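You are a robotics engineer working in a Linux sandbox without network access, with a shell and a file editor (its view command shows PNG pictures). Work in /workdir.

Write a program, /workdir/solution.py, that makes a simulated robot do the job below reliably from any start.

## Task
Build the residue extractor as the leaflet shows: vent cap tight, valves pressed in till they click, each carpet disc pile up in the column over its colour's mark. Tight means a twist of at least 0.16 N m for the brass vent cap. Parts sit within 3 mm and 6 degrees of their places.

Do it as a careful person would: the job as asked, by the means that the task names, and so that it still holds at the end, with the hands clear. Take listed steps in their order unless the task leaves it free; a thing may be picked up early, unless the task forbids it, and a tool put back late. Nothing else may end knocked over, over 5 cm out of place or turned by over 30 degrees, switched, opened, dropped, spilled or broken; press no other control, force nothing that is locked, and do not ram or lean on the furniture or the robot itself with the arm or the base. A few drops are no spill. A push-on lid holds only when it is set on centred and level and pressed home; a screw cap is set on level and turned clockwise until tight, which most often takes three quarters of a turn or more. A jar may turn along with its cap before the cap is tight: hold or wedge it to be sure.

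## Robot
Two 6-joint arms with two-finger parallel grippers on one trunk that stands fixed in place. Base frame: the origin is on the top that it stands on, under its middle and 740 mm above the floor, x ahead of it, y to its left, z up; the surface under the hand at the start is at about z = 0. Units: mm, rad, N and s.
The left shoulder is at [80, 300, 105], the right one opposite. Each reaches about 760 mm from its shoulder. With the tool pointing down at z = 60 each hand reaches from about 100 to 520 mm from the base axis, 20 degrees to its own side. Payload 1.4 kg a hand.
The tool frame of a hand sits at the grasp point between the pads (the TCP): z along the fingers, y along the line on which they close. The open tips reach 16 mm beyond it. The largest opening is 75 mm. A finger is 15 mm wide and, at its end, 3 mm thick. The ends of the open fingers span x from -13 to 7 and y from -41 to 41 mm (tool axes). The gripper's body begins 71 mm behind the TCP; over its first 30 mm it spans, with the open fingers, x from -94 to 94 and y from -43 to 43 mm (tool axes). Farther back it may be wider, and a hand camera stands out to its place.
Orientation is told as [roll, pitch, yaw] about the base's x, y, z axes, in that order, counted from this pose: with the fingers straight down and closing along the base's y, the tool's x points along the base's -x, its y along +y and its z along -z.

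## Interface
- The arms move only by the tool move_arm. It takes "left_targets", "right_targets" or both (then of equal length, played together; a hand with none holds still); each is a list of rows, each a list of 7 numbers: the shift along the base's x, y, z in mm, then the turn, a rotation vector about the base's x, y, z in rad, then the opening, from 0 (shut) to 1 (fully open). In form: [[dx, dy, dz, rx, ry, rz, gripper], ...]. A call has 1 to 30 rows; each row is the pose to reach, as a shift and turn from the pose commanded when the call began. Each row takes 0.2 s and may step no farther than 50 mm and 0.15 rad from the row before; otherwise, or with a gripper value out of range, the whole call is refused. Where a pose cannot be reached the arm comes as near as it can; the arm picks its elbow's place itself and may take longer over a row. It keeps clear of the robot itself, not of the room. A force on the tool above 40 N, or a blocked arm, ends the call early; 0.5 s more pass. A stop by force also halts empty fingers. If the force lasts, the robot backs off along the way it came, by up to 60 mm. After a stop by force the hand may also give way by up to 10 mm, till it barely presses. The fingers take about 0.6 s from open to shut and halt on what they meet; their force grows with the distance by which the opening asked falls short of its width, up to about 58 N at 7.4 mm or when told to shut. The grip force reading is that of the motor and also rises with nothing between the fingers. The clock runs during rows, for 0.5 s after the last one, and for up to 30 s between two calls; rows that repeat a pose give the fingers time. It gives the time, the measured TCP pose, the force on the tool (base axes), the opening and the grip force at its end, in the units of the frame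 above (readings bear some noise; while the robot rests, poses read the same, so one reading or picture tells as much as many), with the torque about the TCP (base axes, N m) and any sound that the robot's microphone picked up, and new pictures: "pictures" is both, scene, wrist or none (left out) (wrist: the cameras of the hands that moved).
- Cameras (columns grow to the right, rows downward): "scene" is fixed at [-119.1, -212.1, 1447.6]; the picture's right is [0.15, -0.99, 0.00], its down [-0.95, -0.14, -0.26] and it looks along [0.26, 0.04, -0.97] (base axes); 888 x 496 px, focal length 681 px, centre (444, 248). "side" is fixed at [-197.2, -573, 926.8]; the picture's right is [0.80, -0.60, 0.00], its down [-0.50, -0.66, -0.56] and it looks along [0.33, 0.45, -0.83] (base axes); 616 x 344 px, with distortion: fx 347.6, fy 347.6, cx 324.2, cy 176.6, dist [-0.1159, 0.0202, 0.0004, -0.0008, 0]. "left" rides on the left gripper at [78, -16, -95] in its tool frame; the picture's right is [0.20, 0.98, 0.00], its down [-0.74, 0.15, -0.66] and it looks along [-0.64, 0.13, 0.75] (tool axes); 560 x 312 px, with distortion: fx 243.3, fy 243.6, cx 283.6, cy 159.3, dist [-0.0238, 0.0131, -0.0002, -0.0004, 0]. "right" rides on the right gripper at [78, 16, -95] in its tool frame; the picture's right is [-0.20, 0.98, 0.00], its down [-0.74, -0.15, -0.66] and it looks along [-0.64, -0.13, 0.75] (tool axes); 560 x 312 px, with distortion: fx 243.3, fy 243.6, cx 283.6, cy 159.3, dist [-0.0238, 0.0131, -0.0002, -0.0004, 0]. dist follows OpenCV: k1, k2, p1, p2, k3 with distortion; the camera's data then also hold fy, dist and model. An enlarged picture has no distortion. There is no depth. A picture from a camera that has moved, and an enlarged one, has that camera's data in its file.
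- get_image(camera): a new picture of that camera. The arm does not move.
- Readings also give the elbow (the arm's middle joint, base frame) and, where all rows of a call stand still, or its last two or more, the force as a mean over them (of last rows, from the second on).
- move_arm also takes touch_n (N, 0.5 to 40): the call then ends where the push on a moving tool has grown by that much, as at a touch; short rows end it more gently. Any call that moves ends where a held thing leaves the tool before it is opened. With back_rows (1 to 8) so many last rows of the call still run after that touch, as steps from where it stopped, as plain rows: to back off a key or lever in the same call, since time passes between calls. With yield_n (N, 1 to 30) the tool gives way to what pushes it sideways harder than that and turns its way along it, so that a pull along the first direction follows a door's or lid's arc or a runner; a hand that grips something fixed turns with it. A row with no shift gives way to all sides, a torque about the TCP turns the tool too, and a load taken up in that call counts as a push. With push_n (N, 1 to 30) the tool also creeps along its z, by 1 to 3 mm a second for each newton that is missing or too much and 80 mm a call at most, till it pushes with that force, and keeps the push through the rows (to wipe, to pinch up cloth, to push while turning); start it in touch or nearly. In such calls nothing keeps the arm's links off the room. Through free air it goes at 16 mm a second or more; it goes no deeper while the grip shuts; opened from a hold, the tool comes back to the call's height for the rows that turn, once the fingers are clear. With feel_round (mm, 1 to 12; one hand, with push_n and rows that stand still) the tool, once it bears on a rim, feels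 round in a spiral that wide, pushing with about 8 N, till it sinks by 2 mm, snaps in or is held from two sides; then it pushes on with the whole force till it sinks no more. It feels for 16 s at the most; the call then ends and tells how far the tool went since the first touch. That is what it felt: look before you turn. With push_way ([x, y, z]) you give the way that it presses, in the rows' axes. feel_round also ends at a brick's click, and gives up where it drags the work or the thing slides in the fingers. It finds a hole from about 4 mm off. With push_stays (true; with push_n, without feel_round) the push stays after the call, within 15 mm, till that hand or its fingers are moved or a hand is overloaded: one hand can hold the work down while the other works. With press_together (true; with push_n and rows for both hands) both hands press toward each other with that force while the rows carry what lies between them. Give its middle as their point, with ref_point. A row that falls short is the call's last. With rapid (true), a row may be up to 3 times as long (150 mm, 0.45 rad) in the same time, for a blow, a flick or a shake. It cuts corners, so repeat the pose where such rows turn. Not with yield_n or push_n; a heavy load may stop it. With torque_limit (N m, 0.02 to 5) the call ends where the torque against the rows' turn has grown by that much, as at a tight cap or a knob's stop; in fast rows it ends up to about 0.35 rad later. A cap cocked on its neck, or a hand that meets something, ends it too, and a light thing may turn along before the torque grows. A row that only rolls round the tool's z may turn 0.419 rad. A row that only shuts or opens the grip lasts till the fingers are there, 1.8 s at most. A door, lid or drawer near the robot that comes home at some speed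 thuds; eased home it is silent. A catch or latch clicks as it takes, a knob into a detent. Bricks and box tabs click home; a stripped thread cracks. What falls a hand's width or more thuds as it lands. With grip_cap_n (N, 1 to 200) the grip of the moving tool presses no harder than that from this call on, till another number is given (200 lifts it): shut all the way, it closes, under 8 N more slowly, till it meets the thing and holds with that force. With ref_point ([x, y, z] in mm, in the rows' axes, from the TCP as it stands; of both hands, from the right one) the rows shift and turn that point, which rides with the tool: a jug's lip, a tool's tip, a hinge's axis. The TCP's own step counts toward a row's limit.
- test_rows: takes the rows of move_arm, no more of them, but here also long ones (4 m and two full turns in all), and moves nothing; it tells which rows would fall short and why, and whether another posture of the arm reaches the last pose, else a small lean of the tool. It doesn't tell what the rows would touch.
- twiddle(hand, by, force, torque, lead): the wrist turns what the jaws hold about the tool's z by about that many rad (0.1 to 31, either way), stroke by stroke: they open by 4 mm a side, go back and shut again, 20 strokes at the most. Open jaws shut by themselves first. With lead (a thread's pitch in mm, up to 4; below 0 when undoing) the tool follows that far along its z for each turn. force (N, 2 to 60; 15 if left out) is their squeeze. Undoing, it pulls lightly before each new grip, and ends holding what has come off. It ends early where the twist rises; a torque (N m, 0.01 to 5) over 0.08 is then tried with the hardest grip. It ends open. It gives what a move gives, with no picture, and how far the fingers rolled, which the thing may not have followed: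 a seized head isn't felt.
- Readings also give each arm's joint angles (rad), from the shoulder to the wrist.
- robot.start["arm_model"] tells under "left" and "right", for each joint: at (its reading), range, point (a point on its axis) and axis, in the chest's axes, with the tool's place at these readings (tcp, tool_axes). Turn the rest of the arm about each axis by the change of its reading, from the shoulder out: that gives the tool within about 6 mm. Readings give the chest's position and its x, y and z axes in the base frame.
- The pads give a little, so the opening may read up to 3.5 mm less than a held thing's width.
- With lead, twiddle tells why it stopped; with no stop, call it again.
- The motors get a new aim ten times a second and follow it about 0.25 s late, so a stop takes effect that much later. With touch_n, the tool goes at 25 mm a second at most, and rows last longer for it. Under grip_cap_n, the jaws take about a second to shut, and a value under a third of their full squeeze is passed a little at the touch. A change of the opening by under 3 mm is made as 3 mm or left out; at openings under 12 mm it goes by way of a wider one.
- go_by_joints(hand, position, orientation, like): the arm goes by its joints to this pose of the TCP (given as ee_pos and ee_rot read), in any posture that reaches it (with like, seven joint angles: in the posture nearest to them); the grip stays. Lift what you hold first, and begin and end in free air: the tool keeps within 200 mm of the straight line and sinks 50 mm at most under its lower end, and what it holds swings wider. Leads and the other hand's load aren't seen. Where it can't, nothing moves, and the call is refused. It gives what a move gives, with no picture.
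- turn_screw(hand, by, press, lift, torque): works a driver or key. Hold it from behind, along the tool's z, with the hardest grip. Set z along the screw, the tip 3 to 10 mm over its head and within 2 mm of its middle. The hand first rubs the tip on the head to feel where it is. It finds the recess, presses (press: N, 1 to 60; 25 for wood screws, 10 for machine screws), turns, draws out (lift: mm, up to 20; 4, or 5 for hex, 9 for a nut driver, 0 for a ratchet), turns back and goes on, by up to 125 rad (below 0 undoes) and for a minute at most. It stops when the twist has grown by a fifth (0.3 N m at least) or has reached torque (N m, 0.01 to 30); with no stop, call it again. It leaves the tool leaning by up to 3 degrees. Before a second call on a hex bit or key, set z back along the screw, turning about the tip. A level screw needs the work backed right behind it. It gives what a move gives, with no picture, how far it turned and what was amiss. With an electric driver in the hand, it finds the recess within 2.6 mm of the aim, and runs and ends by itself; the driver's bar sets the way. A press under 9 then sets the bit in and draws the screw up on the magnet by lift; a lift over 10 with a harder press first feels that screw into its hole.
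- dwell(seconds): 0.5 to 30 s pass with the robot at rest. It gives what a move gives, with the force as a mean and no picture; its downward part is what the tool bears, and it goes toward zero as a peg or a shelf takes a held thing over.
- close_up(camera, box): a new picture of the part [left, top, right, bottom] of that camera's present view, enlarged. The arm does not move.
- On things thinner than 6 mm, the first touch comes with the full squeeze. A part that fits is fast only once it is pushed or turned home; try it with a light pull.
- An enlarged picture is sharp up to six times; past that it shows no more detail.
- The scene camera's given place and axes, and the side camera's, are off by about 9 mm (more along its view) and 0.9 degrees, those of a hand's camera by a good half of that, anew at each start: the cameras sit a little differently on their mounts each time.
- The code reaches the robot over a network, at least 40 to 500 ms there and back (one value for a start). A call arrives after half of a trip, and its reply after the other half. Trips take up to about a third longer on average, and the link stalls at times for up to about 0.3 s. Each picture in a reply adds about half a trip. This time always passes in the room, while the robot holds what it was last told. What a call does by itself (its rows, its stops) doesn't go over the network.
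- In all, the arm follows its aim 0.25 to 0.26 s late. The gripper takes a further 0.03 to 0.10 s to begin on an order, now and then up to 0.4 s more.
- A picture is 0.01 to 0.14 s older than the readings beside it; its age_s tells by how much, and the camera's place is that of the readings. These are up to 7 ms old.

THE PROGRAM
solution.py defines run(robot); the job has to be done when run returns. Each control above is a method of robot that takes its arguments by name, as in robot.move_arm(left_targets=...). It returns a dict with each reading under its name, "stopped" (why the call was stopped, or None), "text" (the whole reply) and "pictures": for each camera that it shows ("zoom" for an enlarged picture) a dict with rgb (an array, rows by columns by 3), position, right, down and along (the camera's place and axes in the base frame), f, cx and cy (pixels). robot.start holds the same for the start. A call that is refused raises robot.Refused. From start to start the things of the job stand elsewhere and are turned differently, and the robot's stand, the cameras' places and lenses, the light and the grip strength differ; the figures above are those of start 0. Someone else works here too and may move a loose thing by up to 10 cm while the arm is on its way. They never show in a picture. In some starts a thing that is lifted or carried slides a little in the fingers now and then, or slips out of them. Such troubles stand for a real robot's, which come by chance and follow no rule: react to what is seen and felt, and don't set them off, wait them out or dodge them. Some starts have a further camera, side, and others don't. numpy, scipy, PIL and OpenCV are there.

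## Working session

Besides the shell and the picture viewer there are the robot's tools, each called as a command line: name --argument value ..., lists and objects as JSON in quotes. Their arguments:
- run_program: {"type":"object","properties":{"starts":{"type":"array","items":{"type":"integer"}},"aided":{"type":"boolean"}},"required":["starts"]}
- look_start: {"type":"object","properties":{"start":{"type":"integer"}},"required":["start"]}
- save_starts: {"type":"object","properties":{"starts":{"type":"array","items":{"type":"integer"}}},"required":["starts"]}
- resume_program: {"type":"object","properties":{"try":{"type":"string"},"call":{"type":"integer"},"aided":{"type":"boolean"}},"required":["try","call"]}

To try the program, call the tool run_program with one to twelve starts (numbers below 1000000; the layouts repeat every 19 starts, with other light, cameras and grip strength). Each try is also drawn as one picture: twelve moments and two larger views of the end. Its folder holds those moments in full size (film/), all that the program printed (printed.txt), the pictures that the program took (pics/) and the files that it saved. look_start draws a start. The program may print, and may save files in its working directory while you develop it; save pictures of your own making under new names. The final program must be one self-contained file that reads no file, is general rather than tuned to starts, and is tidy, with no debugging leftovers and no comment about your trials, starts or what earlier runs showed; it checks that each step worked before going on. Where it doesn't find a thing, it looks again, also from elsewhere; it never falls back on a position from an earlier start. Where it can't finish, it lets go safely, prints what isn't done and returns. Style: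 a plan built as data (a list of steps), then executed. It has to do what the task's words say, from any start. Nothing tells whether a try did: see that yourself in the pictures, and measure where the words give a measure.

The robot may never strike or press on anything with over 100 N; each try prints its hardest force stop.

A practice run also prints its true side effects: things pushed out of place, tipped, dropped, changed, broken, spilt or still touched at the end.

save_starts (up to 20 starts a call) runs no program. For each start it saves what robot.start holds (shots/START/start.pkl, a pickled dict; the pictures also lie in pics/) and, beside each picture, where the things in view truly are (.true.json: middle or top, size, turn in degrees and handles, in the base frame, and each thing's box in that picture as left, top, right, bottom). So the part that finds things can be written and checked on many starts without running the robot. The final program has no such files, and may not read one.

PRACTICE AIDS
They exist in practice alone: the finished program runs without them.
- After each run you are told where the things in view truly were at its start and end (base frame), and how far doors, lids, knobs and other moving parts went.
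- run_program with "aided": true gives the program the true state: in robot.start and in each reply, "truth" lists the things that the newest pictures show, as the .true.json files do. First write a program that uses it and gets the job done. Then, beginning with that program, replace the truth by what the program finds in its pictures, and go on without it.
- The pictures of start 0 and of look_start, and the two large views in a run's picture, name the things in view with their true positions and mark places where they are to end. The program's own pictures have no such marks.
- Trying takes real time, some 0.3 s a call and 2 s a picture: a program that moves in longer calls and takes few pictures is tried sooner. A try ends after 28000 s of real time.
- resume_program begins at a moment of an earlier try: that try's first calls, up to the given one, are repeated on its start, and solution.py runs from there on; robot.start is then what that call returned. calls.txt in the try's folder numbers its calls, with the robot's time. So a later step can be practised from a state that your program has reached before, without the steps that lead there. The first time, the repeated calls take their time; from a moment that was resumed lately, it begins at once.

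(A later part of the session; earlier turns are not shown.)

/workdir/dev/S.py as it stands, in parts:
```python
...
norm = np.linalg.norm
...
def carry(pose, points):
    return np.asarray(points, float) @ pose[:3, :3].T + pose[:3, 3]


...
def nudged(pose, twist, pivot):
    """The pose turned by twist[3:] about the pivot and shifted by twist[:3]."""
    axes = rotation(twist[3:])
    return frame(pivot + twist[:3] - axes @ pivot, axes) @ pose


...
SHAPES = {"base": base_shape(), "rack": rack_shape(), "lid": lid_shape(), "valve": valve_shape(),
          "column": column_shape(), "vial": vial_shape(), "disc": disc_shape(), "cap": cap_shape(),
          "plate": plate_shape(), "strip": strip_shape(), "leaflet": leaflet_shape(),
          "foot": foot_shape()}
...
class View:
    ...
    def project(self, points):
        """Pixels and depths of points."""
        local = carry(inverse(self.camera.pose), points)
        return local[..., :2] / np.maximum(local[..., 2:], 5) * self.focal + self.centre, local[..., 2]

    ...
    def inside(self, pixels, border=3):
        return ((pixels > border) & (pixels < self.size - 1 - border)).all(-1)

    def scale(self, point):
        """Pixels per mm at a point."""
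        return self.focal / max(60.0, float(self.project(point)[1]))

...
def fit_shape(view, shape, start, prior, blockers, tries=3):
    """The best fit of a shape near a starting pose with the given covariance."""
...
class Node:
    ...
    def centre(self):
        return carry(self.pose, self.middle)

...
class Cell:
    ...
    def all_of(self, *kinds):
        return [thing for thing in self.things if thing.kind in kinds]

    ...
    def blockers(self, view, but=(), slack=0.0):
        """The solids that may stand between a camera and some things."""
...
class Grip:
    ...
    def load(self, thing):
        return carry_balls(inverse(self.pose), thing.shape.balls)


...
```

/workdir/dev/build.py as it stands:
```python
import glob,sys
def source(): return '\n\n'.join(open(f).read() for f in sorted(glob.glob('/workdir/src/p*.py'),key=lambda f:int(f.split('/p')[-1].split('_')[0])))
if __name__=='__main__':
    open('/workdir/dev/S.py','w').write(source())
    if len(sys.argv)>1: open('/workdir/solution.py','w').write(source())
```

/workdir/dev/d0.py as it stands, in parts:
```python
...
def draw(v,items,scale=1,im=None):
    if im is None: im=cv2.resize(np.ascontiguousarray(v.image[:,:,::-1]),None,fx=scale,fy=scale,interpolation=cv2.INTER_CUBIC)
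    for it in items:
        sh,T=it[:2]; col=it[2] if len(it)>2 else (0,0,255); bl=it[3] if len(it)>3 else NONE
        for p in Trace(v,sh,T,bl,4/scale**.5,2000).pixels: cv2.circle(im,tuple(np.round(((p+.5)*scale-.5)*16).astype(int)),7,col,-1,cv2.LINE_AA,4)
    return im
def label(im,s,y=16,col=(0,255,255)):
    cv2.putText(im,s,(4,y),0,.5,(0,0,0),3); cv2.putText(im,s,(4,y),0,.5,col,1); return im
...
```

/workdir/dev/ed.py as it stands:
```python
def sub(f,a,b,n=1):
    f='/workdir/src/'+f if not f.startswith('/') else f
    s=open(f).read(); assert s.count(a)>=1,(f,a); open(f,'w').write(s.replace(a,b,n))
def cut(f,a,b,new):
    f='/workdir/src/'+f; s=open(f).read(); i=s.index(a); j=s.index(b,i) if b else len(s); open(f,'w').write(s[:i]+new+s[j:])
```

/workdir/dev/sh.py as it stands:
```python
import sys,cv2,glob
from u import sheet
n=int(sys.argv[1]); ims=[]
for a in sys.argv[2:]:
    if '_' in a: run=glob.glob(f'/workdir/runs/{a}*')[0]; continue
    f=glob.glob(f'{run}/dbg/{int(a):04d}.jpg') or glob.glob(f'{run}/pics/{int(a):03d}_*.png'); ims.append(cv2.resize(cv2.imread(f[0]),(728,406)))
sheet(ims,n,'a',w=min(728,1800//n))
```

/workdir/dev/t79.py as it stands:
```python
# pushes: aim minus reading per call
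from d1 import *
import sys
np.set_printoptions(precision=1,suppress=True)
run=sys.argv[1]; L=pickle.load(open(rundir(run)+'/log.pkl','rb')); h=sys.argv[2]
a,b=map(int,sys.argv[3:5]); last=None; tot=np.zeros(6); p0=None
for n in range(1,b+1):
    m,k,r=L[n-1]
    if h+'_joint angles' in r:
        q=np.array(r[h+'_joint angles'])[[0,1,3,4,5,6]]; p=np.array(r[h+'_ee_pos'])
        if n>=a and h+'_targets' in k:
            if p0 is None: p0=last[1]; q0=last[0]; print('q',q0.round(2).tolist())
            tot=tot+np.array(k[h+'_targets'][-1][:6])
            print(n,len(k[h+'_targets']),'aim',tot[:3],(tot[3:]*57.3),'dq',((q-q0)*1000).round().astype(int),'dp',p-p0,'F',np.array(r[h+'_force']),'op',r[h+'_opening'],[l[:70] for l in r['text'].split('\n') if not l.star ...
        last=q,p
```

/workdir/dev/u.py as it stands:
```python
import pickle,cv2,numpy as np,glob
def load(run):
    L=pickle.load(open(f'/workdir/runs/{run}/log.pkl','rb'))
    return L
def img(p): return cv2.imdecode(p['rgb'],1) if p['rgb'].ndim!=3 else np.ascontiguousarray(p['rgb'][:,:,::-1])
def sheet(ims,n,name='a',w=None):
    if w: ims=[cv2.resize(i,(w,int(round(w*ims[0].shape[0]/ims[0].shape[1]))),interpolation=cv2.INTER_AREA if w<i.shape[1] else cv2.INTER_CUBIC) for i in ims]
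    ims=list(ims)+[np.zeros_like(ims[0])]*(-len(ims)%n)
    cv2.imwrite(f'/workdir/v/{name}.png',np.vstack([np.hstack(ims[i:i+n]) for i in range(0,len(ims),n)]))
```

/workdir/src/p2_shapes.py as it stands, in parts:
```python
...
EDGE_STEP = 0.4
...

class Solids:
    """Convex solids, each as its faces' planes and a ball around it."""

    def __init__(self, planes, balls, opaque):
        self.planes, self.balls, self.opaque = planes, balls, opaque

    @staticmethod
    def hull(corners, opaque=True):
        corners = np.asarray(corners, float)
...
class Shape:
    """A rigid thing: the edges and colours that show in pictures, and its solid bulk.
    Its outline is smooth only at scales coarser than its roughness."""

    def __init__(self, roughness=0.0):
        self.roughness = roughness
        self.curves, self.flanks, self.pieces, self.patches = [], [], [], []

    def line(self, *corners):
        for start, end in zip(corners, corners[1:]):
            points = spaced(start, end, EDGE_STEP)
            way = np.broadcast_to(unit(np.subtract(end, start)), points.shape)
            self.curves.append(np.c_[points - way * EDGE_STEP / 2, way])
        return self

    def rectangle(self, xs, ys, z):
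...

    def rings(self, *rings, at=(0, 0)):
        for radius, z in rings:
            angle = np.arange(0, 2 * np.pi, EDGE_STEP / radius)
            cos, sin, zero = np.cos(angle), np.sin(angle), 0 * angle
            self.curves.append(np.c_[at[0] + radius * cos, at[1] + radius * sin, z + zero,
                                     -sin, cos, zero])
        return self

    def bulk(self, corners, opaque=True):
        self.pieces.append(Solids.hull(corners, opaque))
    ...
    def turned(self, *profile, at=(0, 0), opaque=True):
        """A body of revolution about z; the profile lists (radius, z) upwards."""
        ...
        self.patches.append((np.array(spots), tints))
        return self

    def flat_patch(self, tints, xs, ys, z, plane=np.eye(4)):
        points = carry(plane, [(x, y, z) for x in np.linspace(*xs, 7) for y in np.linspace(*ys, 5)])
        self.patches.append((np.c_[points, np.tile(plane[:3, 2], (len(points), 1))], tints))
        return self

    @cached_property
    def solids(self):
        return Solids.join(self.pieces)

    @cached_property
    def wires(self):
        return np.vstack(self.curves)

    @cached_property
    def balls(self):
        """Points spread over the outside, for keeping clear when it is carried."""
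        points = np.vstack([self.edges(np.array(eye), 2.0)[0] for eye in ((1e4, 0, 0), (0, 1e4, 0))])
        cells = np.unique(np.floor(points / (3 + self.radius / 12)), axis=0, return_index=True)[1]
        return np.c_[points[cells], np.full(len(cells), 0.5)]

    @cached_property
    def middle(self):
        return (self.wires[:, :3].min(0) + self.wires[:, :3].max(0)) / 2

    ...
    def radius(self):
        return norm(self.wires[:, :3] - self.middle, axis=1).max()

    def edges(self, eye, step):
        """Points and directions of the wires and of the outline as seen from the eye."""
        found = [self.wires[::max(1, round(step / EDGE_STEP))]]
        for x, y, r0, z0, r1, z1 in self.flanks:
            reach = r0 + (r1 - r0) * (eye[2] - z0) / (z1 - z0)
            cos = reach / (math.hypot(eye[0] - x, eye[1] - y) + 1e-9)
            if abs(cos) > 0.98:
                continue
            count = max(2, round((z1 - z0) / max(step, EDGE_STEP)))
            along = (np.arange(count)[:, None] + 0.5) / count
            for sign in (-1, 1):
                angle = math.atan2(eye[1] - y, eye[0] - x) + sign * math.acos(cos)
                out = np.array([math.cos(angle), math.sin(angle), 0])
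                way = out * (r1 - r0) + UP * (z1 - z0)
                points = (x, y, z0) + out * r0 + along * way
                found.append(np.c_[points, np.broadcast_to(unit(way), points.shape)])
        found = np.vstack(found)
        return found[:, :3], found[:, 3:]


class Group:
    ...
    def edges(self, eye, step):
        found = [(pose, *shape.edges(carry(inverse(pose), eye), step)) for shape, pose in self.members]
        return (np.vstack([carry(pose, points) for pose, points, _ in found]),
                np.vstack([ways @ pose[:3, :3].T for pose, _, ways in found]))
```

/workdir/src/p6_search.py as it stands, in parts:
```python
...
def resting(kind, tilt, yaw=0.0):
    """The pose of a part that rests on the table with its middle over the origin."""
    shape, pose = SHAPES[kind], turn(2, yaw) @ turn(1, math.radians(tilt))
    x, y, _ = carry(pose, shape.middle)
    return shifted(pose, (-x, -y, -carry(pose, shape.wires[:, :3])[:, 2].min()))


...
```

View /workdir/v/a.png

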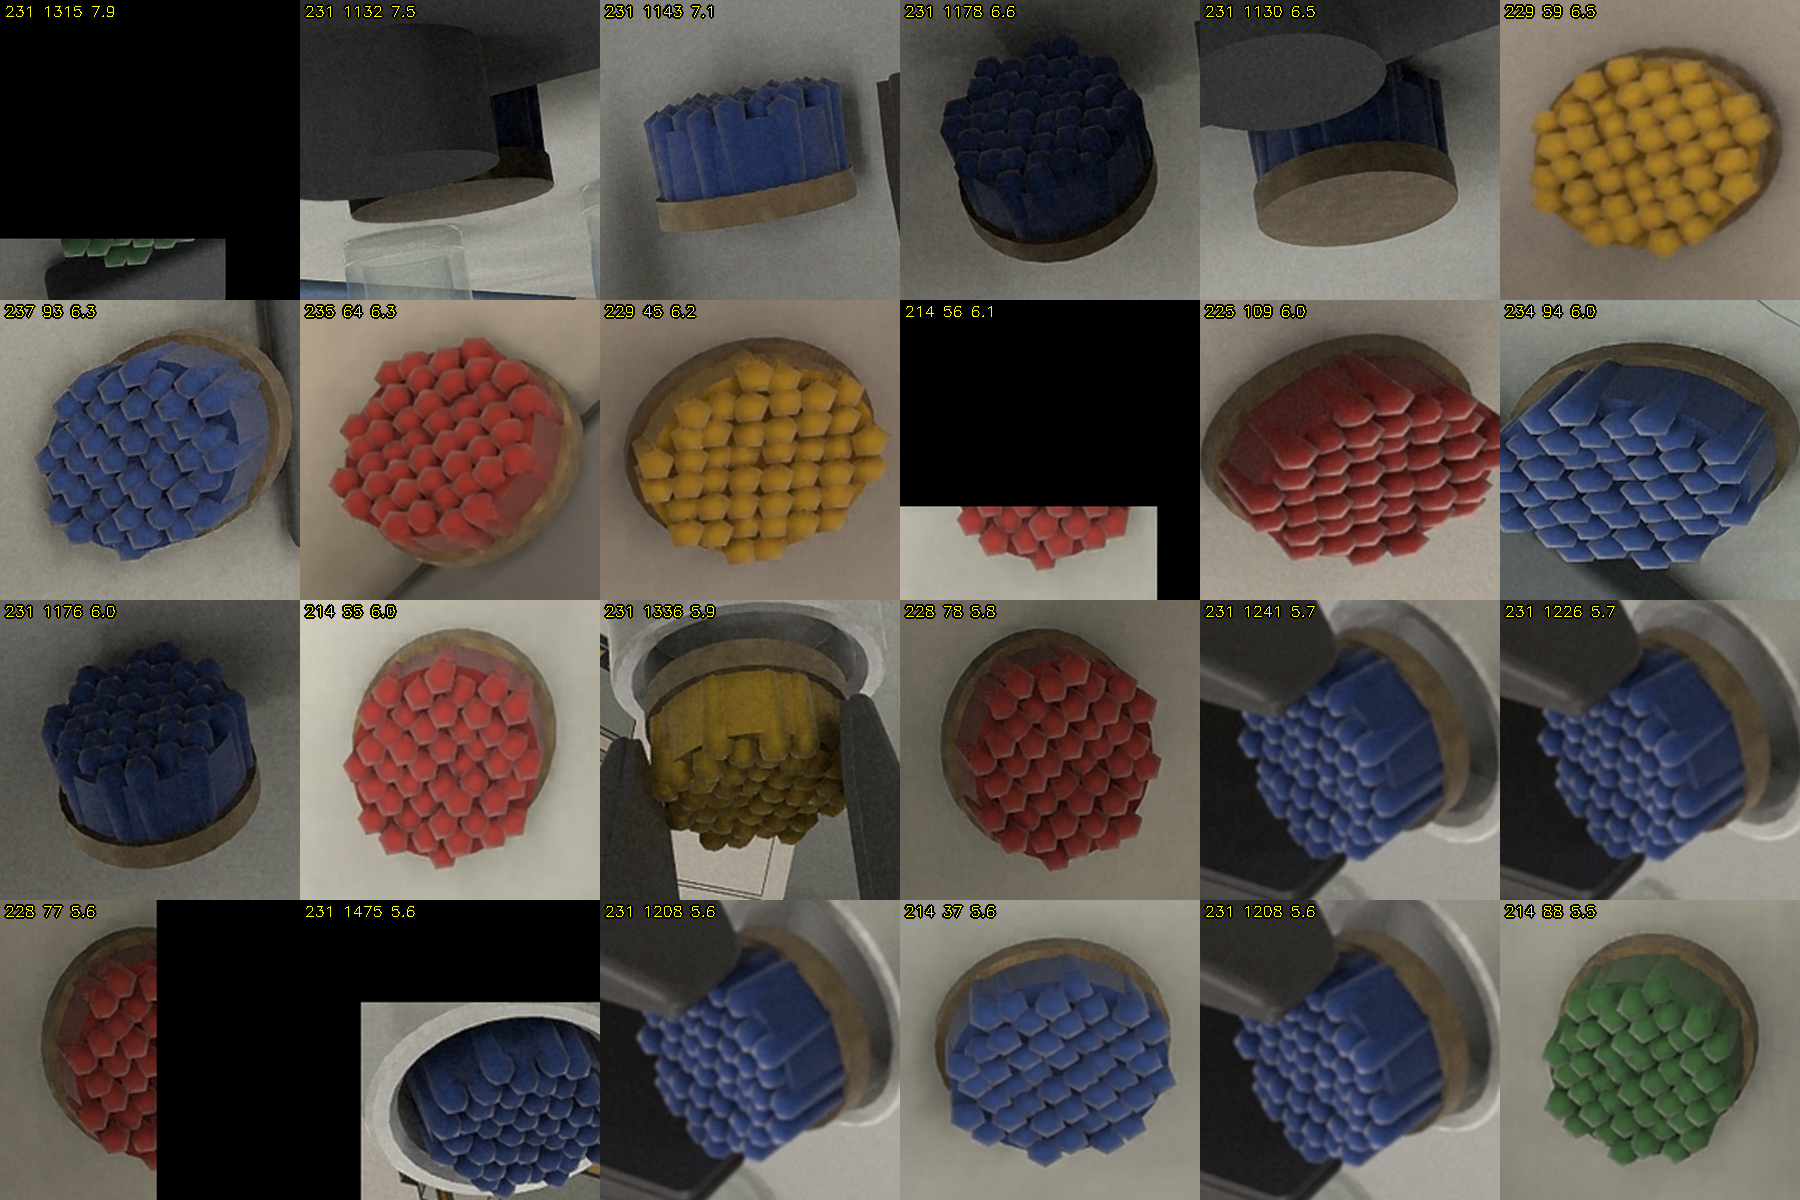

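```bash
cd /workdir/dev; cat t86.out; python - <<'E'
from ed import sub,cut
sub('p2_shapes.py','''    Its outline is smooth only at scales coarser than its roughness."""

    def __init__(self, roughness=0.0):
        self.roughness = roughness
        self.curves, self.flanks, self.pieces, self.patches = [], [], [], []
''','''    A rough one is smooth only at scales coarser than its roughness, and is told by its colours."""

    def __init__(self, roughness=0.0):
        self.roughness = roughness
        self.curves, self.flanks, self.rims, self.pieces, self.patches = [], [], [], [], []
''')
sub('p2_shapes.py','''    def rings(self, *rings, at=(0, 0)):
        for radius, z in rings:
            angle = np.arange(0, 2 * np.pi, EDGE_STEP / radius)
            cos, sin, zero = np.cos(angle), np.sin(angle), 0 * angle
            self.curves.append(np.c_[at[0] + radius * cos, at[1] + radius * sin, z + zero,
                                     -sin, cos, zero])
        return self
''','''    def rings(self, *rings, at=(0, 0)):
        self.curves += [circle(radius, z) + np.r_[at, 0, 0, 0, 0] for radius, z in rings]
        return self

    def rim(self, radius, z, facing):
        """The edge of a face that looks up (1) or down (-1); it shows only as part of the outline."""
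        self.rims.append((circle(radius, z), facing))
        return self
''')
sub('p2_shapes.py','''class Solids:''','''def circle(radius, z):
    """Points around the z axis, and the directions along them."""
    angle = np.arange(0, 2 * np.pi, EDGE_STEP / radius)
    cos, sin, zero = np.cos(angle), np.sin(angle), 0 * angle
    return np.c_[radius * cos, radius * sin, z + zero, -sin, cos, zero]


class Solids:''')
sub('p2_shapes.py','''    @cached_property
    def wires(self):
        return np.vstack(self.curves)
''','''    @cached_property
    def wires(self):
        return np.vstack(self.curves)

    @cached_property
    def skeleton(self):
        return np.vstack([self.wires] + [rim for rim, _ in self.rims])[:, :3]
''')
sub('p2_shapes.py','''        points = np.vstack([self.edges(np.array(eye), 2.0)[0] for eye in ((1e4, 0, 0), (0, 1e4, 0))])
''','''        points = np.vstack([self.edges(np.array(eye), 2.0)[0] for eye in ((1e4, 0, 0), (0, 1e4, 0))] + [self.skeleton])
''')
sub('p2_shapes.py','(self.wires[:, :3].min(0) + self.wires[:, :3].max(0)) / 2','(self.skeleton.min(0) + self.skeleton.max(0)) / 2')
sub('p2_shapes.py','norm(self.wires[:, :3] - self.middle, axis=1)','norm(self.skeleton - self.middle, axis=1)')
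sub('p2_shapes.py','''        found = [self.wires[::max(1, round(step / EDGE_STEP))]]
''','''        skip = max(1, round(step / EDGE_STEP))
        found = [self.wires[::skip]]
        for rim, facing in self.rims:
            sights = eye - rim[:, :3]
            found.append(rim[(sights[:, 2] * facing > 0) != ((sights * rim[:, :3])[:, :2].sum(1) > 0)][::skip])
''')
sub('p6_search.py','shape.wires[:, :3]','shape.skeleton')
E
grep -n "wires\|circle" ../src/*.py; python build.py; cat > t89.py <<'E'
# disc fits: variants of the picture's features
from d1 import *
import copy,sys
def disc(R=10.5,z1=3,r=9.7,rt=9.6,zt=12.3,rough=0.65):
    return Shape(rough).turned((R,0),(R,z1),(r,z1),(r,zt)).rings((r,z1)).rim(R,0,-1).rim(R,z1,1).rim(rt,zt,1)
def flat(v,g,c=12):
    w=copy.copy(v); m=v.smooth.mean(2,keepdims=True); w.smooth=(v.smooth*(120/(m+c))**g).astype(np.float32); w.levels={}; return w
V=[]
for run,k,pose in pickle.load(open('cal_disc.pkl','rb'))[:40]+[('024_start231',n,None) for n in (1189,1190,1207,1208,1243,1247,1248,1252,1256,1326,1327,1336,1337,1344,1350)]:
    c,v=snap(run,k); t=min(c.all_of('disc'),key=lambda t:norm(t.pose-pose) if pose is not None else -t.centre[2]); p=t.pose if pose is None else pose
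    if v.inside(v.project(t.centre)[0],40): V.append((v,p,c.blockers(v,[t]),k))
prior=np.diag(np.square([2,2,2,.04,.04,.04]))
def ev(s,g,show=False):
    ms=[];sp=[];ims=[]; rng=np.random.default_rng(0)
    for v,p,bl,k in V:
        w=flat(v,g); m=carry(p,s.middle); fs=[fit_shape(w,s,nudged(p,np.r_[rng.normal(size=3)*1.2,0,0,0],m),prior,bl) for _ in range(2)]
        ms.append(fs[0].merit); px=[v.project(f.pose[:3,3])[0]/v.scale(m) for f in fs]; sp.append(norm(px[0]-px[1]))
        if show and v.scale(m)>3.3:
            sc=v.scale(m); x,y=v.project(m)[0]; r=17*sc; im=draw(v,[(s,fs[0].pose,(0,255,255),bl)],2,cv2.resize(np.clip(w.smooth[:,:,::-1],0,255).astype(np.uint8),None,fx=2,fy=2))
            ims.append(label(cv2.warpAffine(im,np.array([[75/r,0,150-x*150/r],[0,75/r,150-y*150/r]]),(300,300)),f'{k} {fs[0].merit:.2f}'))
    if show: sheet(ims[-24:],6)
    return np.percentile(ms,[5,25,50]).round(2),np.percentile(sp,[50,90]).round(2)
if __name__=='__main__':
    print('old',ev(SHAPES['disc'],0))
    for g in (0,0.6,0.8,1.0):
        for ro in (0.65,0.45): print(g,ro,ev(disc(rough=ro),g,g==0.8 and ro==0.65),flush=True)
E
python t89.py
```

```text
lid 0.400 -> 0.439 z2:27.7->28.3 z1:13.5->13.8 z0:8->7.7 r:7.7->8.0
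valve 0.448 -> 0.468 r2:9.5->10.1 ri:4.5->5.1
column 0.437 -> 0.533 r0:2.5->3.1 zb:37.2->37.5 zc:57->58.2 zt:66.1->67.0
disc 0.449 -> 0.501 R:10.45->10.75 z1:2.5->1.3 r:9.6->9.9 rt:9.4->10.0 zt:12.6->12.0
base 0.456 -> 0.486 deck:14.5->15.1 x0:104.6->103.7 y0:67.3->67.6
rack 0.399 -> 0.416 z0:3.2->2.6 zh:61.7->61.1 rt:14.7->14.1
vial 0.377 -> 0.396 z0:0->0.9 rt:11->10.7
cap 0.432 -> 0.432 
../src/p2_shapes.py:11:def circle(radius, z):
../src/p2_shapes.py:107:        self.curves += [circle(radius, z) + np.r_[at, 0, 0, 0, 0] for radius, z in rings]
../src/p2_shapes.py:112:        self.rims.append((circle(radius, z), facing))
../src/p2_shapes.py:157:    def wires(self):
../src/p2_shapes.py:162:        return np.vstack([self.wires] + [rim for rim, _ in self.rims])[:, :3]
../src/p2_shapes.py:180:        """Points and directions of the wires and of the outline as seen from the eye."""
../src/p2_shapes.py:182:        found = [self.wires[::skip]]
../src/p6_search.py:51:        circle = np.pi if kind in ("rack", "lid", "plate", "strip") else 2 * np.pi
../src/p6_search.py:53:        yaws = np.linspace(0, circle, 1 if upright else int(circle * shape.radius / grain / 4), endpoint=False)
old (array([0.38, 0.49, 0.59]), array([0.03, 2.28]))
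0 0.65 (array([0.46, 0.57, 0.62]), array([0.06, 0.54]))
0 0.45 (array([0.4 , 0.52, 0.56]), array([0.05, 0.35]))
0.6 0.65 (array([0.51, 0.58, 0.65]), array([0.04, 0.46]))
0.6 0.45 (array([0.46, 0.55, 0.59]), array([0.04, 0.22]))
0.8 0.65 (array([0.53, 0.61, 0.64]), array([0.05, 0.16]))
0.8 0.45 (array([0.43, 0.55, 0.59]), array([0.05, 0.17]))
1.0 0.65 (array([0.52, 0.59, 0.63]), array([0.06, 0.19]))
1.0 0.45 (array([0.38, 0.53, 0.57]), array([0.04, 0.16]))
```

View /workdir/v/a.png

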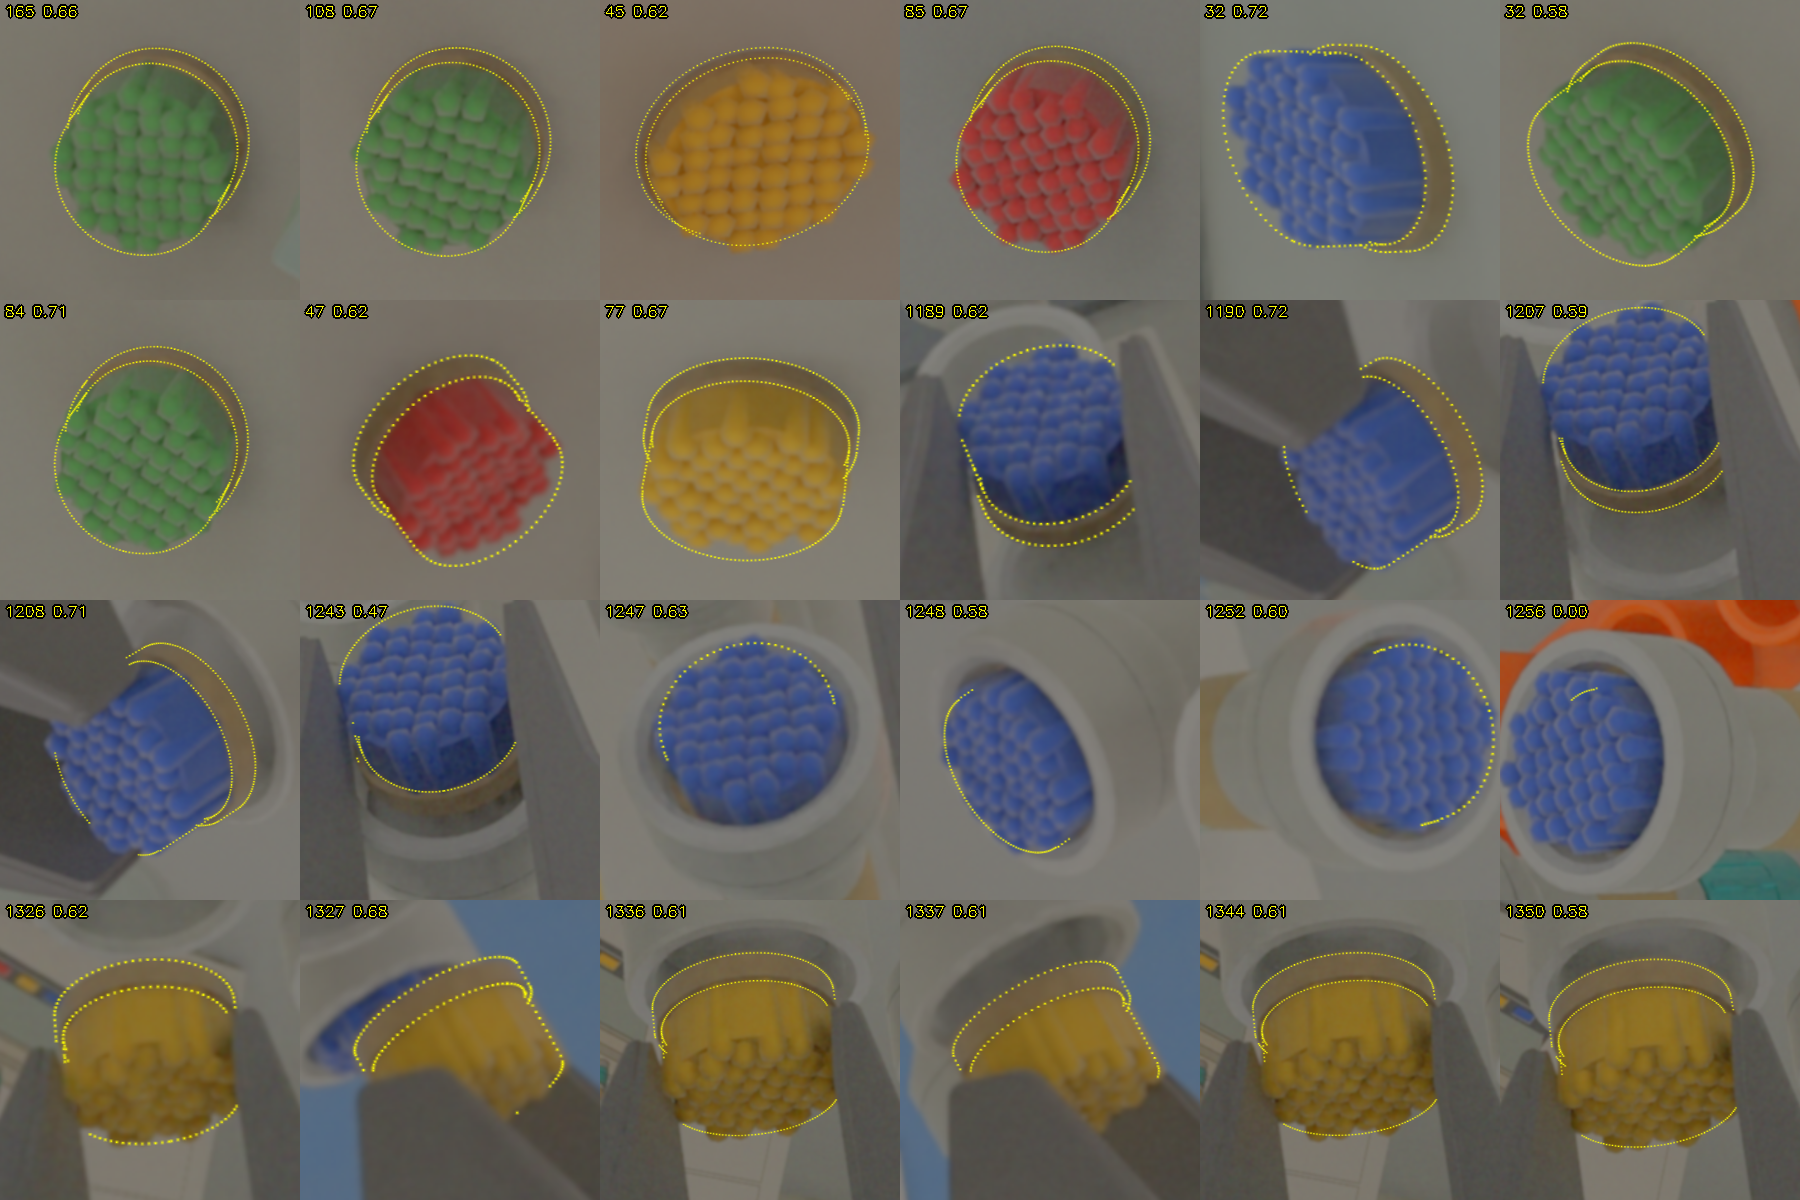

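```bash
cd /workdir/dev; cat > t90.py <<'E'
from t89 import *
for kw in (dict(),dict(zt=11.7),dict(zt=11.7,rt=9.3),dict(rt=9.2),dict(zt=11.7,r=9.4),dict(zt=11.7,r=10),dict(zt=11.7,z1=2.7),dict(zt=11.7,z1=3.3),dict(zt=11.3)): print(kw,ev(disc(**kw),0.8),flush=True)
E
(python t90.py > t90.out &) ; cd ..; grep -H -B6 "left the tool" runs/02[0-4]*/out.txt | grep -E "PICK|pinch|insert|set_down|left the tool" | cut -c1-220; echo; grep -h TROUBLE runs/02[34]*/out.txt | sed 's/.*TROUBLE//; s/[0-9.]\+/N/g' | cut -c1-90 | sort | uniq -c | sort -rn; grep -E "MISSING|BAD" runs/024*/out.txt | cut -c1-150
```

```text
runs/024_start228/out.txt-[218 382s]     pinch 27.80 of 27.60 F 45.50
runs/024_start228/out.txt-[219 384s]   insert right <Seat> <Stance>
runs/024_start228/out.txt:[220 386s]   ! move_arm stopped in row 4 (right hand): the held thing left the tool; the commanded pose is now the measured one [stopped in row 4 (right hand): the held thing left the tool; the 
runs/024_start228/out.txt:[220 386s]   TROUBLE the right arm was stopped: stopped in row 4 (right hand): the held thing left the tool; the commanded pose is now the measured one

     28  the left arm did not get where it was sent
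     13  there is no place to put the valve down
     13  the lid was not seen under the valve
     13  the left arm was stopped: stopped in row N (left hand): the force on the tool passed its 
      9  the valve does not sit right
      7  the right arm did not get where it was sent
      7  the left arm was stopped: stopped in row N (left hand): the arm was blocked; the commande
      6  the valve would not go in
      3  there is no room for the fingers at the valve
      3  the valve is no longer where it was
      3  the fingers have missed the valve
      2  there is no room for the fingers at the cap
      2  the fingers did not close on the disc as they should
      2  the disc does not sit right
      2  the column is no longer where it was
      2  no way was found to bring a lid to its place
      1  the right arm was stopped: stopped in row N (right hand): the held thing left the tool; t
      1  the right arm was stopped: stopped in row N (right hand): the arm was blocked (arm near t
      1  the right arm cannot keep to a straight line
      1  the left arm was stopped: stopped in row N (left hand): the arm was blocked (arm near the
      1  the cap would not go in
      1  no free path for the right arm
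runs/024_start228/out.txt:[211 369s]   BAD yellow carpet disc [401.00 -402.00 10.00] 27 err [-5.9 -3.8  0.4] 21.44 conf True yellow
runs/024_start228/out.txt:[211 369s]   BAD red carpet disc [454.00 -411.00 7.00] 0 err [-6.7 -4.7 -0.6] 0.99 conf True red
runs/024_start228/out.txt:[211 369s]   BAD collecting vial [244.00 -337.00 28.00] 0 err [-6. -2. -0.] 0.46 conf True 
runs/024_start228/out.txt:[211 369s]   BAD green carpet disc [420.00 -458.00 7.00] 0 err [-7.  -4.1 -0.7] 0.62 conf True green
runs/024_start231/out.txt:[88 190s]   BAD white extractor lid [425.00 -286.00 21.00] 0 err [-3.8 -5.7 -0.5] 0.03 conf True 
runs/024_start231/out.txt:[88 190s]   BAD collecting vial [508.00 -495.00 28.00] 0 err [-6.3 -5.4 -0.1] 0.57 conf True 
runs/024_start231/out.txt:[88 190s]   BAD blue carpet disc [410.00 -442.00 7.00] 180 err [-5.2 -5.1 -0.7] 0.33 conf True dark
runs/024_start231/out.txt:[88 190s]   BAD collecting vial [503.00 -447.00 28.00] 0 err [-5.1 -6.  -0. ] 0.53 conf True 
runs/024_start231/out.txt:[88 190s]   BAD red carpet disc [147.00 -471.00 7.00] 0 err [-7.5 -5.7 -0.6] 1.41 conf True red
runs/024_start232/out.txt:[166 305s]   BAD white extractor lid [444.00 -455.00 21.00] 0 err [-6.7 -1.6 -0.5] 0.09 conf True 
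runs/024_start232/out.txt:[166 305s]   BAD filter column [93.00 -140.00 11.00] 83 err [-7.7  1.9  0.4] 101.36 conf True 
runs/024_start232/out.txt:[166 305s]   BAD filter column [176.00 7.00 11.00] 83 err [-4.2  1.9  0.2] 57.33 conf True 
runs/024_start232/out.txt:[166 305s]   BAD green carpet disc [374.00 -449.00 7.00] 0 err [  64.7 -227.4   -0.7] 0.06 conf False 
runs/024_start232/out.txt:[166 305s]   BAD teal flow valve [135.00 -57.00 10.00] 90 err [-4.2  1.6 -0.5] 88.99 conf True 
runs/024_start235/out.txt:[80 188s]   BAD red carpet disc [224.00 -366.00 11.00] 33 err [-0.4  1.3  0.6] 34.45 conf True red
runs/024_start236/out.txt:[204 345s]   BAD collecting vial [368.00 -182.00 28.00] 0 err [-124.9 -143.     0. ] 0.46 conf True 
runs/024_start236/out.txt:[204 345s]   BAD red carpet disc [162.00 -401.00 7.00] 0 err [-4.6 -0.2 -4.7] 4.93 conf True red
runs/024_start237/out.txt:[191 268s]   BAD blue carpet disc [388.00 -386.00 10.00] 25 err [ 3.1  2.8 -5.9] 26.10 conf True blue
runs/024_start237/out.txt:[191 268s]   BAD yellow carpet disc [329.00 -371.00 11.00] 33 err [1.2 3.6 2.3] 18.13 conf True yellow
runs/024_start238/out.txt:[181 266s]   BAD white extractor lid [399.00 -394.00 21.00] 0 err [-5.7 -2.4 -0.5] 0.06 conf True 
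runs/024_start238/out.txt:[181 266s]   BAD blue carpet disc [256.00 -437.00 7.00] 180 err [-7.6 -1.3 -0.7] 0.09 conf True blue
runs/024_start238/out.txt:[181 266s]   BAD collecting vial [84.00 -559.00 28.00] 0 err [-9.4  0.1  0. ] 0.65 conf True 
runs/024_start238/out.txt:[181 266s]   BAD yellow carpet disc [207.00 -599.00 7.00] 0 err [-8.5 -1.4 -0.7] 0.68 conf True yellow
runs/024_start238/out.txt:[181 266s]   BAD collecting vial [311.00 -598.00 28.00] 0 err [-8.5 -2.3 -0. ] 0.60 conf True 
runs/024_start238/out.txt:[181 266s]   BAD red carpet disc [146.00 -364.00 7.00] 0 err [-7.2  0.  -0.8] 0.31 conf True red
runs/024_start238/out.txt:[181 266s]   BAD collecting vial [124.00 -131.00 11.00] 90 err [-5.4  2.7 -0. ] 89.28 conf True 
runs/024_start238/out.txt:[181 266s]   BAD green carpet disc [453.00 -556.00 7.00] 0 err [-7.3 -2.8 -0.7] 0.17 conf True green
runs/024_start239/out.txt:[209 329s]   BAD orange vial rack [423.00 -260.00 31.00] 0 err [19.3 48.4 -0.3] 0.07 conf True 
runs/024_start239/out.txt:[209 329s]   BAD white extractor lid [441.00 -474.00 21.00] 0 err [-9.2 -5.3 -0.7] 0.18 conf True 
runs/024_start239/out.txt:[209 329s]   BAD collecting vial [562.00 -671.00 28.00] 0 err [-9.5 -5.3  0.2] 0.81 conf True 
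runs/024_start239/out.txt:[209 329s]   BAD blue carpet disc [347.00 -621.00 15.00] 0 err [-12.   -3.4   1.5] 25.50 conf True blue
runs/024_start239/out.txt:[209 329s]   BAD collecting vial [326.00 -565.00 28.00] 0 err [-9.6 -4.3 -0.2] 0.33 conf True 
runs/024_start239/out.txt:[209 329s]   BAD yellow carpet disc [208.00 -502.00 7.00] 0 err [-9.9 -2.8 -0.7] 0.43 conf True yellow
runs/024_start239/out.txt:[209 329s]   BAD collecting vial [75.00 -544.00 28.00] 0 err [-9.5 -2.2  0. ] 0.86 conf True 
runs/024_start239/out.txt:[209 329s]   BAD red carpet disc [129.00 -425.00 7.00] 0 err [-8.5 -1.  -0.7] 0.33 conf True red
runs/024_start239/out.txt:[209 329s]   BAD collecting vial [130.00 -563.00 28.00] 0 err [-9.  -0.9 -0. ] 0.25 conf True 
runs/024_start239/out.txt:[209 329s]   BAD filter column [462.00 -88.00 34.00] 0 err [-4.2 -5.5 -0.7] 0.14 conf True 
runs/024_start239/out.txt:[209 329s]   BAD green carpet disc [366.00 -417.00 7.00] 0 err [-10.3  -5.5  -0.7] 0.71 conf True green
runs/024_start239/out.txt:[209 329s]   BAD teal flow valve [162.00 -372.00 10.00] 90 err [-7.7 -1.4 -0.4] 1.51 conf True 
runs/024_start242/out.txt:[121 243s]   BAD white extractor lid [428.00 -442.00 21.00] 0 err [ 6.6  1.  -0.6] 0.05 conf True 
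runs/024_start242/out.txt:[121 243s]   BAD collecting vial [322.00 -715.00 28.00] 0 err [ 7.2 -0.7  0. ] 0.56 conf True 
runs/024_start242/out.txt:[121 243s]   BAD collecting vial [409.00 -685.00 28.00] 0 err [ 7.4  0.6 -0.1] 0.37 conf True 
runs/024_start242/out.txt:[121 243s]   BAD yellow carpet disc [268.00 -634.00 15.00] 0 err [ 7.4 -0.   1.7] 10.66 conf True yellow
runs/024_start242/out.txt:[121 243s]   BAD red carpet disc [333.00 -524.00 7.00] 0 err [ 6.3  1.1 -0.7] 0.25 conf True red
runs/024_start242/out.txt:[121 243s]   BAD teal flow valve [235.00 19.00 11.00] 96 err [2.8 0.8 0.4] 67.96 conf True 
runs/024_start245/out.txt:[159 267s]   BAD filter column [190.00 42.00 13.00] 87 err [-4.2  0.   0.8] 91.30 conf True 
runs/024_start245/out.txt:[159 267s]   BAD green carpet disc [731.00 -336.00 15.00] 0 err [-5.2  7.9 -1.7] 1.51 conf False green
```

```bash
cd /workdir/dev; cat t90.out; grep -E "=====|TROUBLE|PICK|placing|pushed|heard|enter|pinch|verify|!" ../runs/024_start232/out.txt | cut -c1-150 | sed -n 14,50p
```

```text
{} (array([0.53, 0.61, 0.64]), array([0.05, 0.16]))
{'zt': 11.7} (array([0.48, 0.62, 0.67]), array([0.04, 0.14]))
{'zt': 11.7, 'rt': 9.3} (array([0.5 , 0.61, 0.68]), array([0.04, 0.15]))
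{'rt': 9.2} (array([0.53, 0.61, 0.66]), array([0.05, 0.15]))
{'zt': 11.7, 'r': 9.4} (array([0.5 , 0.6 , 0.65]), array([0.05, 0.22]))
{'zt': 11.7, 'r': 10} (array([0.52, 0.62, 0.67]), array([0.04, 0.38]))
{'zt': 11.7, 'z1': 2.7} (array([0.49, 0.59, 0.66]), array([0.05, 0.17]))
{'zt': 11.7, 'z1': 3.3} (array([0.48, 0.63, 0.67]), array([0.05, 0.17]))
{'zt': 11.3} (array([0.49, 0.62, 0.67]), array([0.04, 0.26]))
[215 385s]     placing valve aside 3.91 lean 0.51 depth -14.69 seen [lid base valve]
[220 391s]     placing valve aside 2.11 lean 1.22 depth -5.20 seen [lid valve]
[228 400s]     placing valve aside 2.51 lean 3.19 depth -3.30 seen [lid base valve]
[233 405s]     placing valve aside 1.80 lean 2.13 depth -3.26 seen [lid valve]
[241 414s]     placing valve aside 0.31 lean 1.43 depth -2.90 seen [valve]
[244 418s]     placing valve aside 1.69 lean 1.08 depth 1.02 seen [lid valve]
[244 418s]   enter right [right left] <Seat> -> True
[255 431s]     pushed [-0.04  1.3  -9.7 ] 
[258 433s]     placing valve aside 2.25 lean 10.49 depth 3.79 seen [lid base valve]
[259 436s]   TROUBLE the right arm did not get where it was sent
[259 436s] ===== press valve 1 into its port cpu 108.80
[280 465s]   PICK left valve@[279,-142,10] final lean 72 h 27 cost 0.19 1.75
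[291 486s]     pinch 17.80 of 19 F 54.80
[299 502s]     placing valve aside 4.96 lean 2.77 depth -5.00 seen [lid base valve]
[308 513s]     placing valve aside 2.18 lean 0.46 depth -1.76 seen [lid base valve]
[314 518s]     placing valve aside 0.82 lean 1.41 depth -2.28 seen [lid base valve]
[317 521s]     placing valve aside 0.28 lean 0.80 depth -2.59 seen [lid base valve]
[320 523s]     placing valve aside 0.34 lean 0.67 depth -1.49 seen [lid base valve]
[320 523s]   enter left [left right] <Seat> -> False
[323 526s]     placing valve aside 1.32 lean 0.73 depth -9.91 seen [lid base valve]
[331 534s]     placing valve aside 0.04 lean 1.07 depth -2.14 seen [lid base valve]
[334 537s]     placing valve aside 0.58 lean 1.01 depth 1.05 seen [lid base valve]
[334 537s]   enter left [left right] <Seat> -> True
[336 542s]   ! move_arm stopped in row 4 (left hand): the arm was blocked; the commanded pose is now the measured one [stops so far: 1 stopped in row 
[336 542s]   TROUBLE the left arm was stopped: stopped in row 4 (left hand): the arm was blocked; the commanded pose is now the measured one
[336 542s] ===== press valve 1 into its port cpu 112.83
[337 543s]   ! move_arm None [stops so far: 1]
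[338 545s]   ! move_arm None [stops so far: 1]
[339 551s]   ! move_arm None [stops so far: 1]
[354 560s]   ! move_arm None [stops so far: 1]
[357 563s]   ! move_arm None [stops so far: 1]
[358 565s]   ! move_arm None [stops so far: 1]
[359 567s]   ! move_arm None [stops so far: 1]
[360 567s]   PICK left valve@[256,219,9] final lean 64 h 23 cost 0.16 2.25
[361 569s]   ! move_arm None [stops so far: 1]
[364 572s]   ! move_arm None [stops so far: 1]
[366 574s]   ! move_arm None [stops so far: 1]
```

```bash
cd /workdir/dev; python t79.py 024_start232 right 242 259 | cut -c1-200; python sh.py 2 024_start232 243 244 257 258
```

```text
q [0.95, -1.0, 2.66, 0.51, 2.7, 0.67]
242 10 aim [ 1.6  2.5 -7.9] [-2.5  1.8  0.1] dq [-2 44 -4 -5  5  0] dp [ 1.8  1.8 -4.5] F [-3.3 -3.   0.6] op 17.8 []
245 3 aim [ -4.3   0.4 -31.4] [-5.2  5.5  1.8] dq [ 0 46  0 -3  0  6] dp [ 1.7  2.9 -6. ] F [-4.5  0.6  8.9] op 17.8 []
246 3 aim [-11.7  -8.6 -49.5] [-9.   9.2  2.4] dq [  2  39   8 -10  -5   4] dp [ 1.2  3.8 -8. ] F [-6.2  4.  13.7] op 17.8 []
247 3 aim [-21.  -13.1 -72.1] [-12.5  14.2   4.2] dq [  2  39  19 -21 -12   2] dp [  1.4   4.8 -11. ] F [-5.8  2.  17.7] op 17.8 []
248 3 aim [-29.7 -18.4 -89.9] [-15.   18.1   5.4] dq [  0  35  21 -26 -12  -1] dp [  1.6   4.7 -11.2] F [-7.1  3.4 17.6] op 17.8 []
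249 3 aim [ -39.3  -23.5 -105.5] [-17.3  22.3   6.3] dq [  0  35  21 -26 -12  -1] dp [  1.6   4.7 -11.2] F [-5.8  2.4 18.1] op 17.8 []
250 3 aim [ -47.   -28.3 -115.4] [-19.1  25.3   7.1] dq [  0  35  24 -26 -12  -3] dp [  1.4   4.6 -12.1] F [-6.   3.8 19.7] op 17.8 []
251 3 aim [ -55.5  -33.8 -125.9] [-20.6  28.4   7.6] dq [ -2  37  38 -36 -21  -5] dp [  1.2   5.2 -16.8] F [-1.6  2.8 14.9] op 17.8 []
252 3 aim [ -64.5  -41.4 -138.4] [-22.3  31.1   8.1] dq [ -2  37  38 -36 -21  -5] dp [  1.2   5.2 -16.9] F [-2.4  2.5 14.5] op 17.8 []
253 3 aim [ -73.5  -47.8 -146.7] [-24.1  34.2   8.7] dq [ -2  37  38 -36 -21  -5] dp [  1.2   5.2 -16.9] F [-2.   2.9 14.3] op 17.8 []
254 8 aim [-15.3  -0.2 -59.6] [-7.9 12.   4.3] dq [ -2  37  38 -36 -21  -5] dp [  1.2   5.2 -16.9] F [-2.3  2.6 15.6] op 17.8 []
255 2 aim [  1.3   5.1 -17.1] [-1.3  2.5  0.1] dq [ -9  35  31 -40  -7  -7] dp [  2.6   2.3 -12.6] F [-0.1  2.5  2.1] op 17.8 []
256 6 aim [2.4 2.1 1. ] [-1.2  1.8 -0.9] dq [-14  47 -23  44 -21  23] dp [ 0.1  0.6 -5.7] F [ 2.3  4.8 -0.5] op 17.8 []
259 4 aim [-6.  -1.6 -3.4] [-1.  -3.2 -1.9] dq [ 91 -21  38  65 105 152] dp [-8.6 -0.4 -8.2] F [1.3 1.6 1.2] op 17.8 []
```

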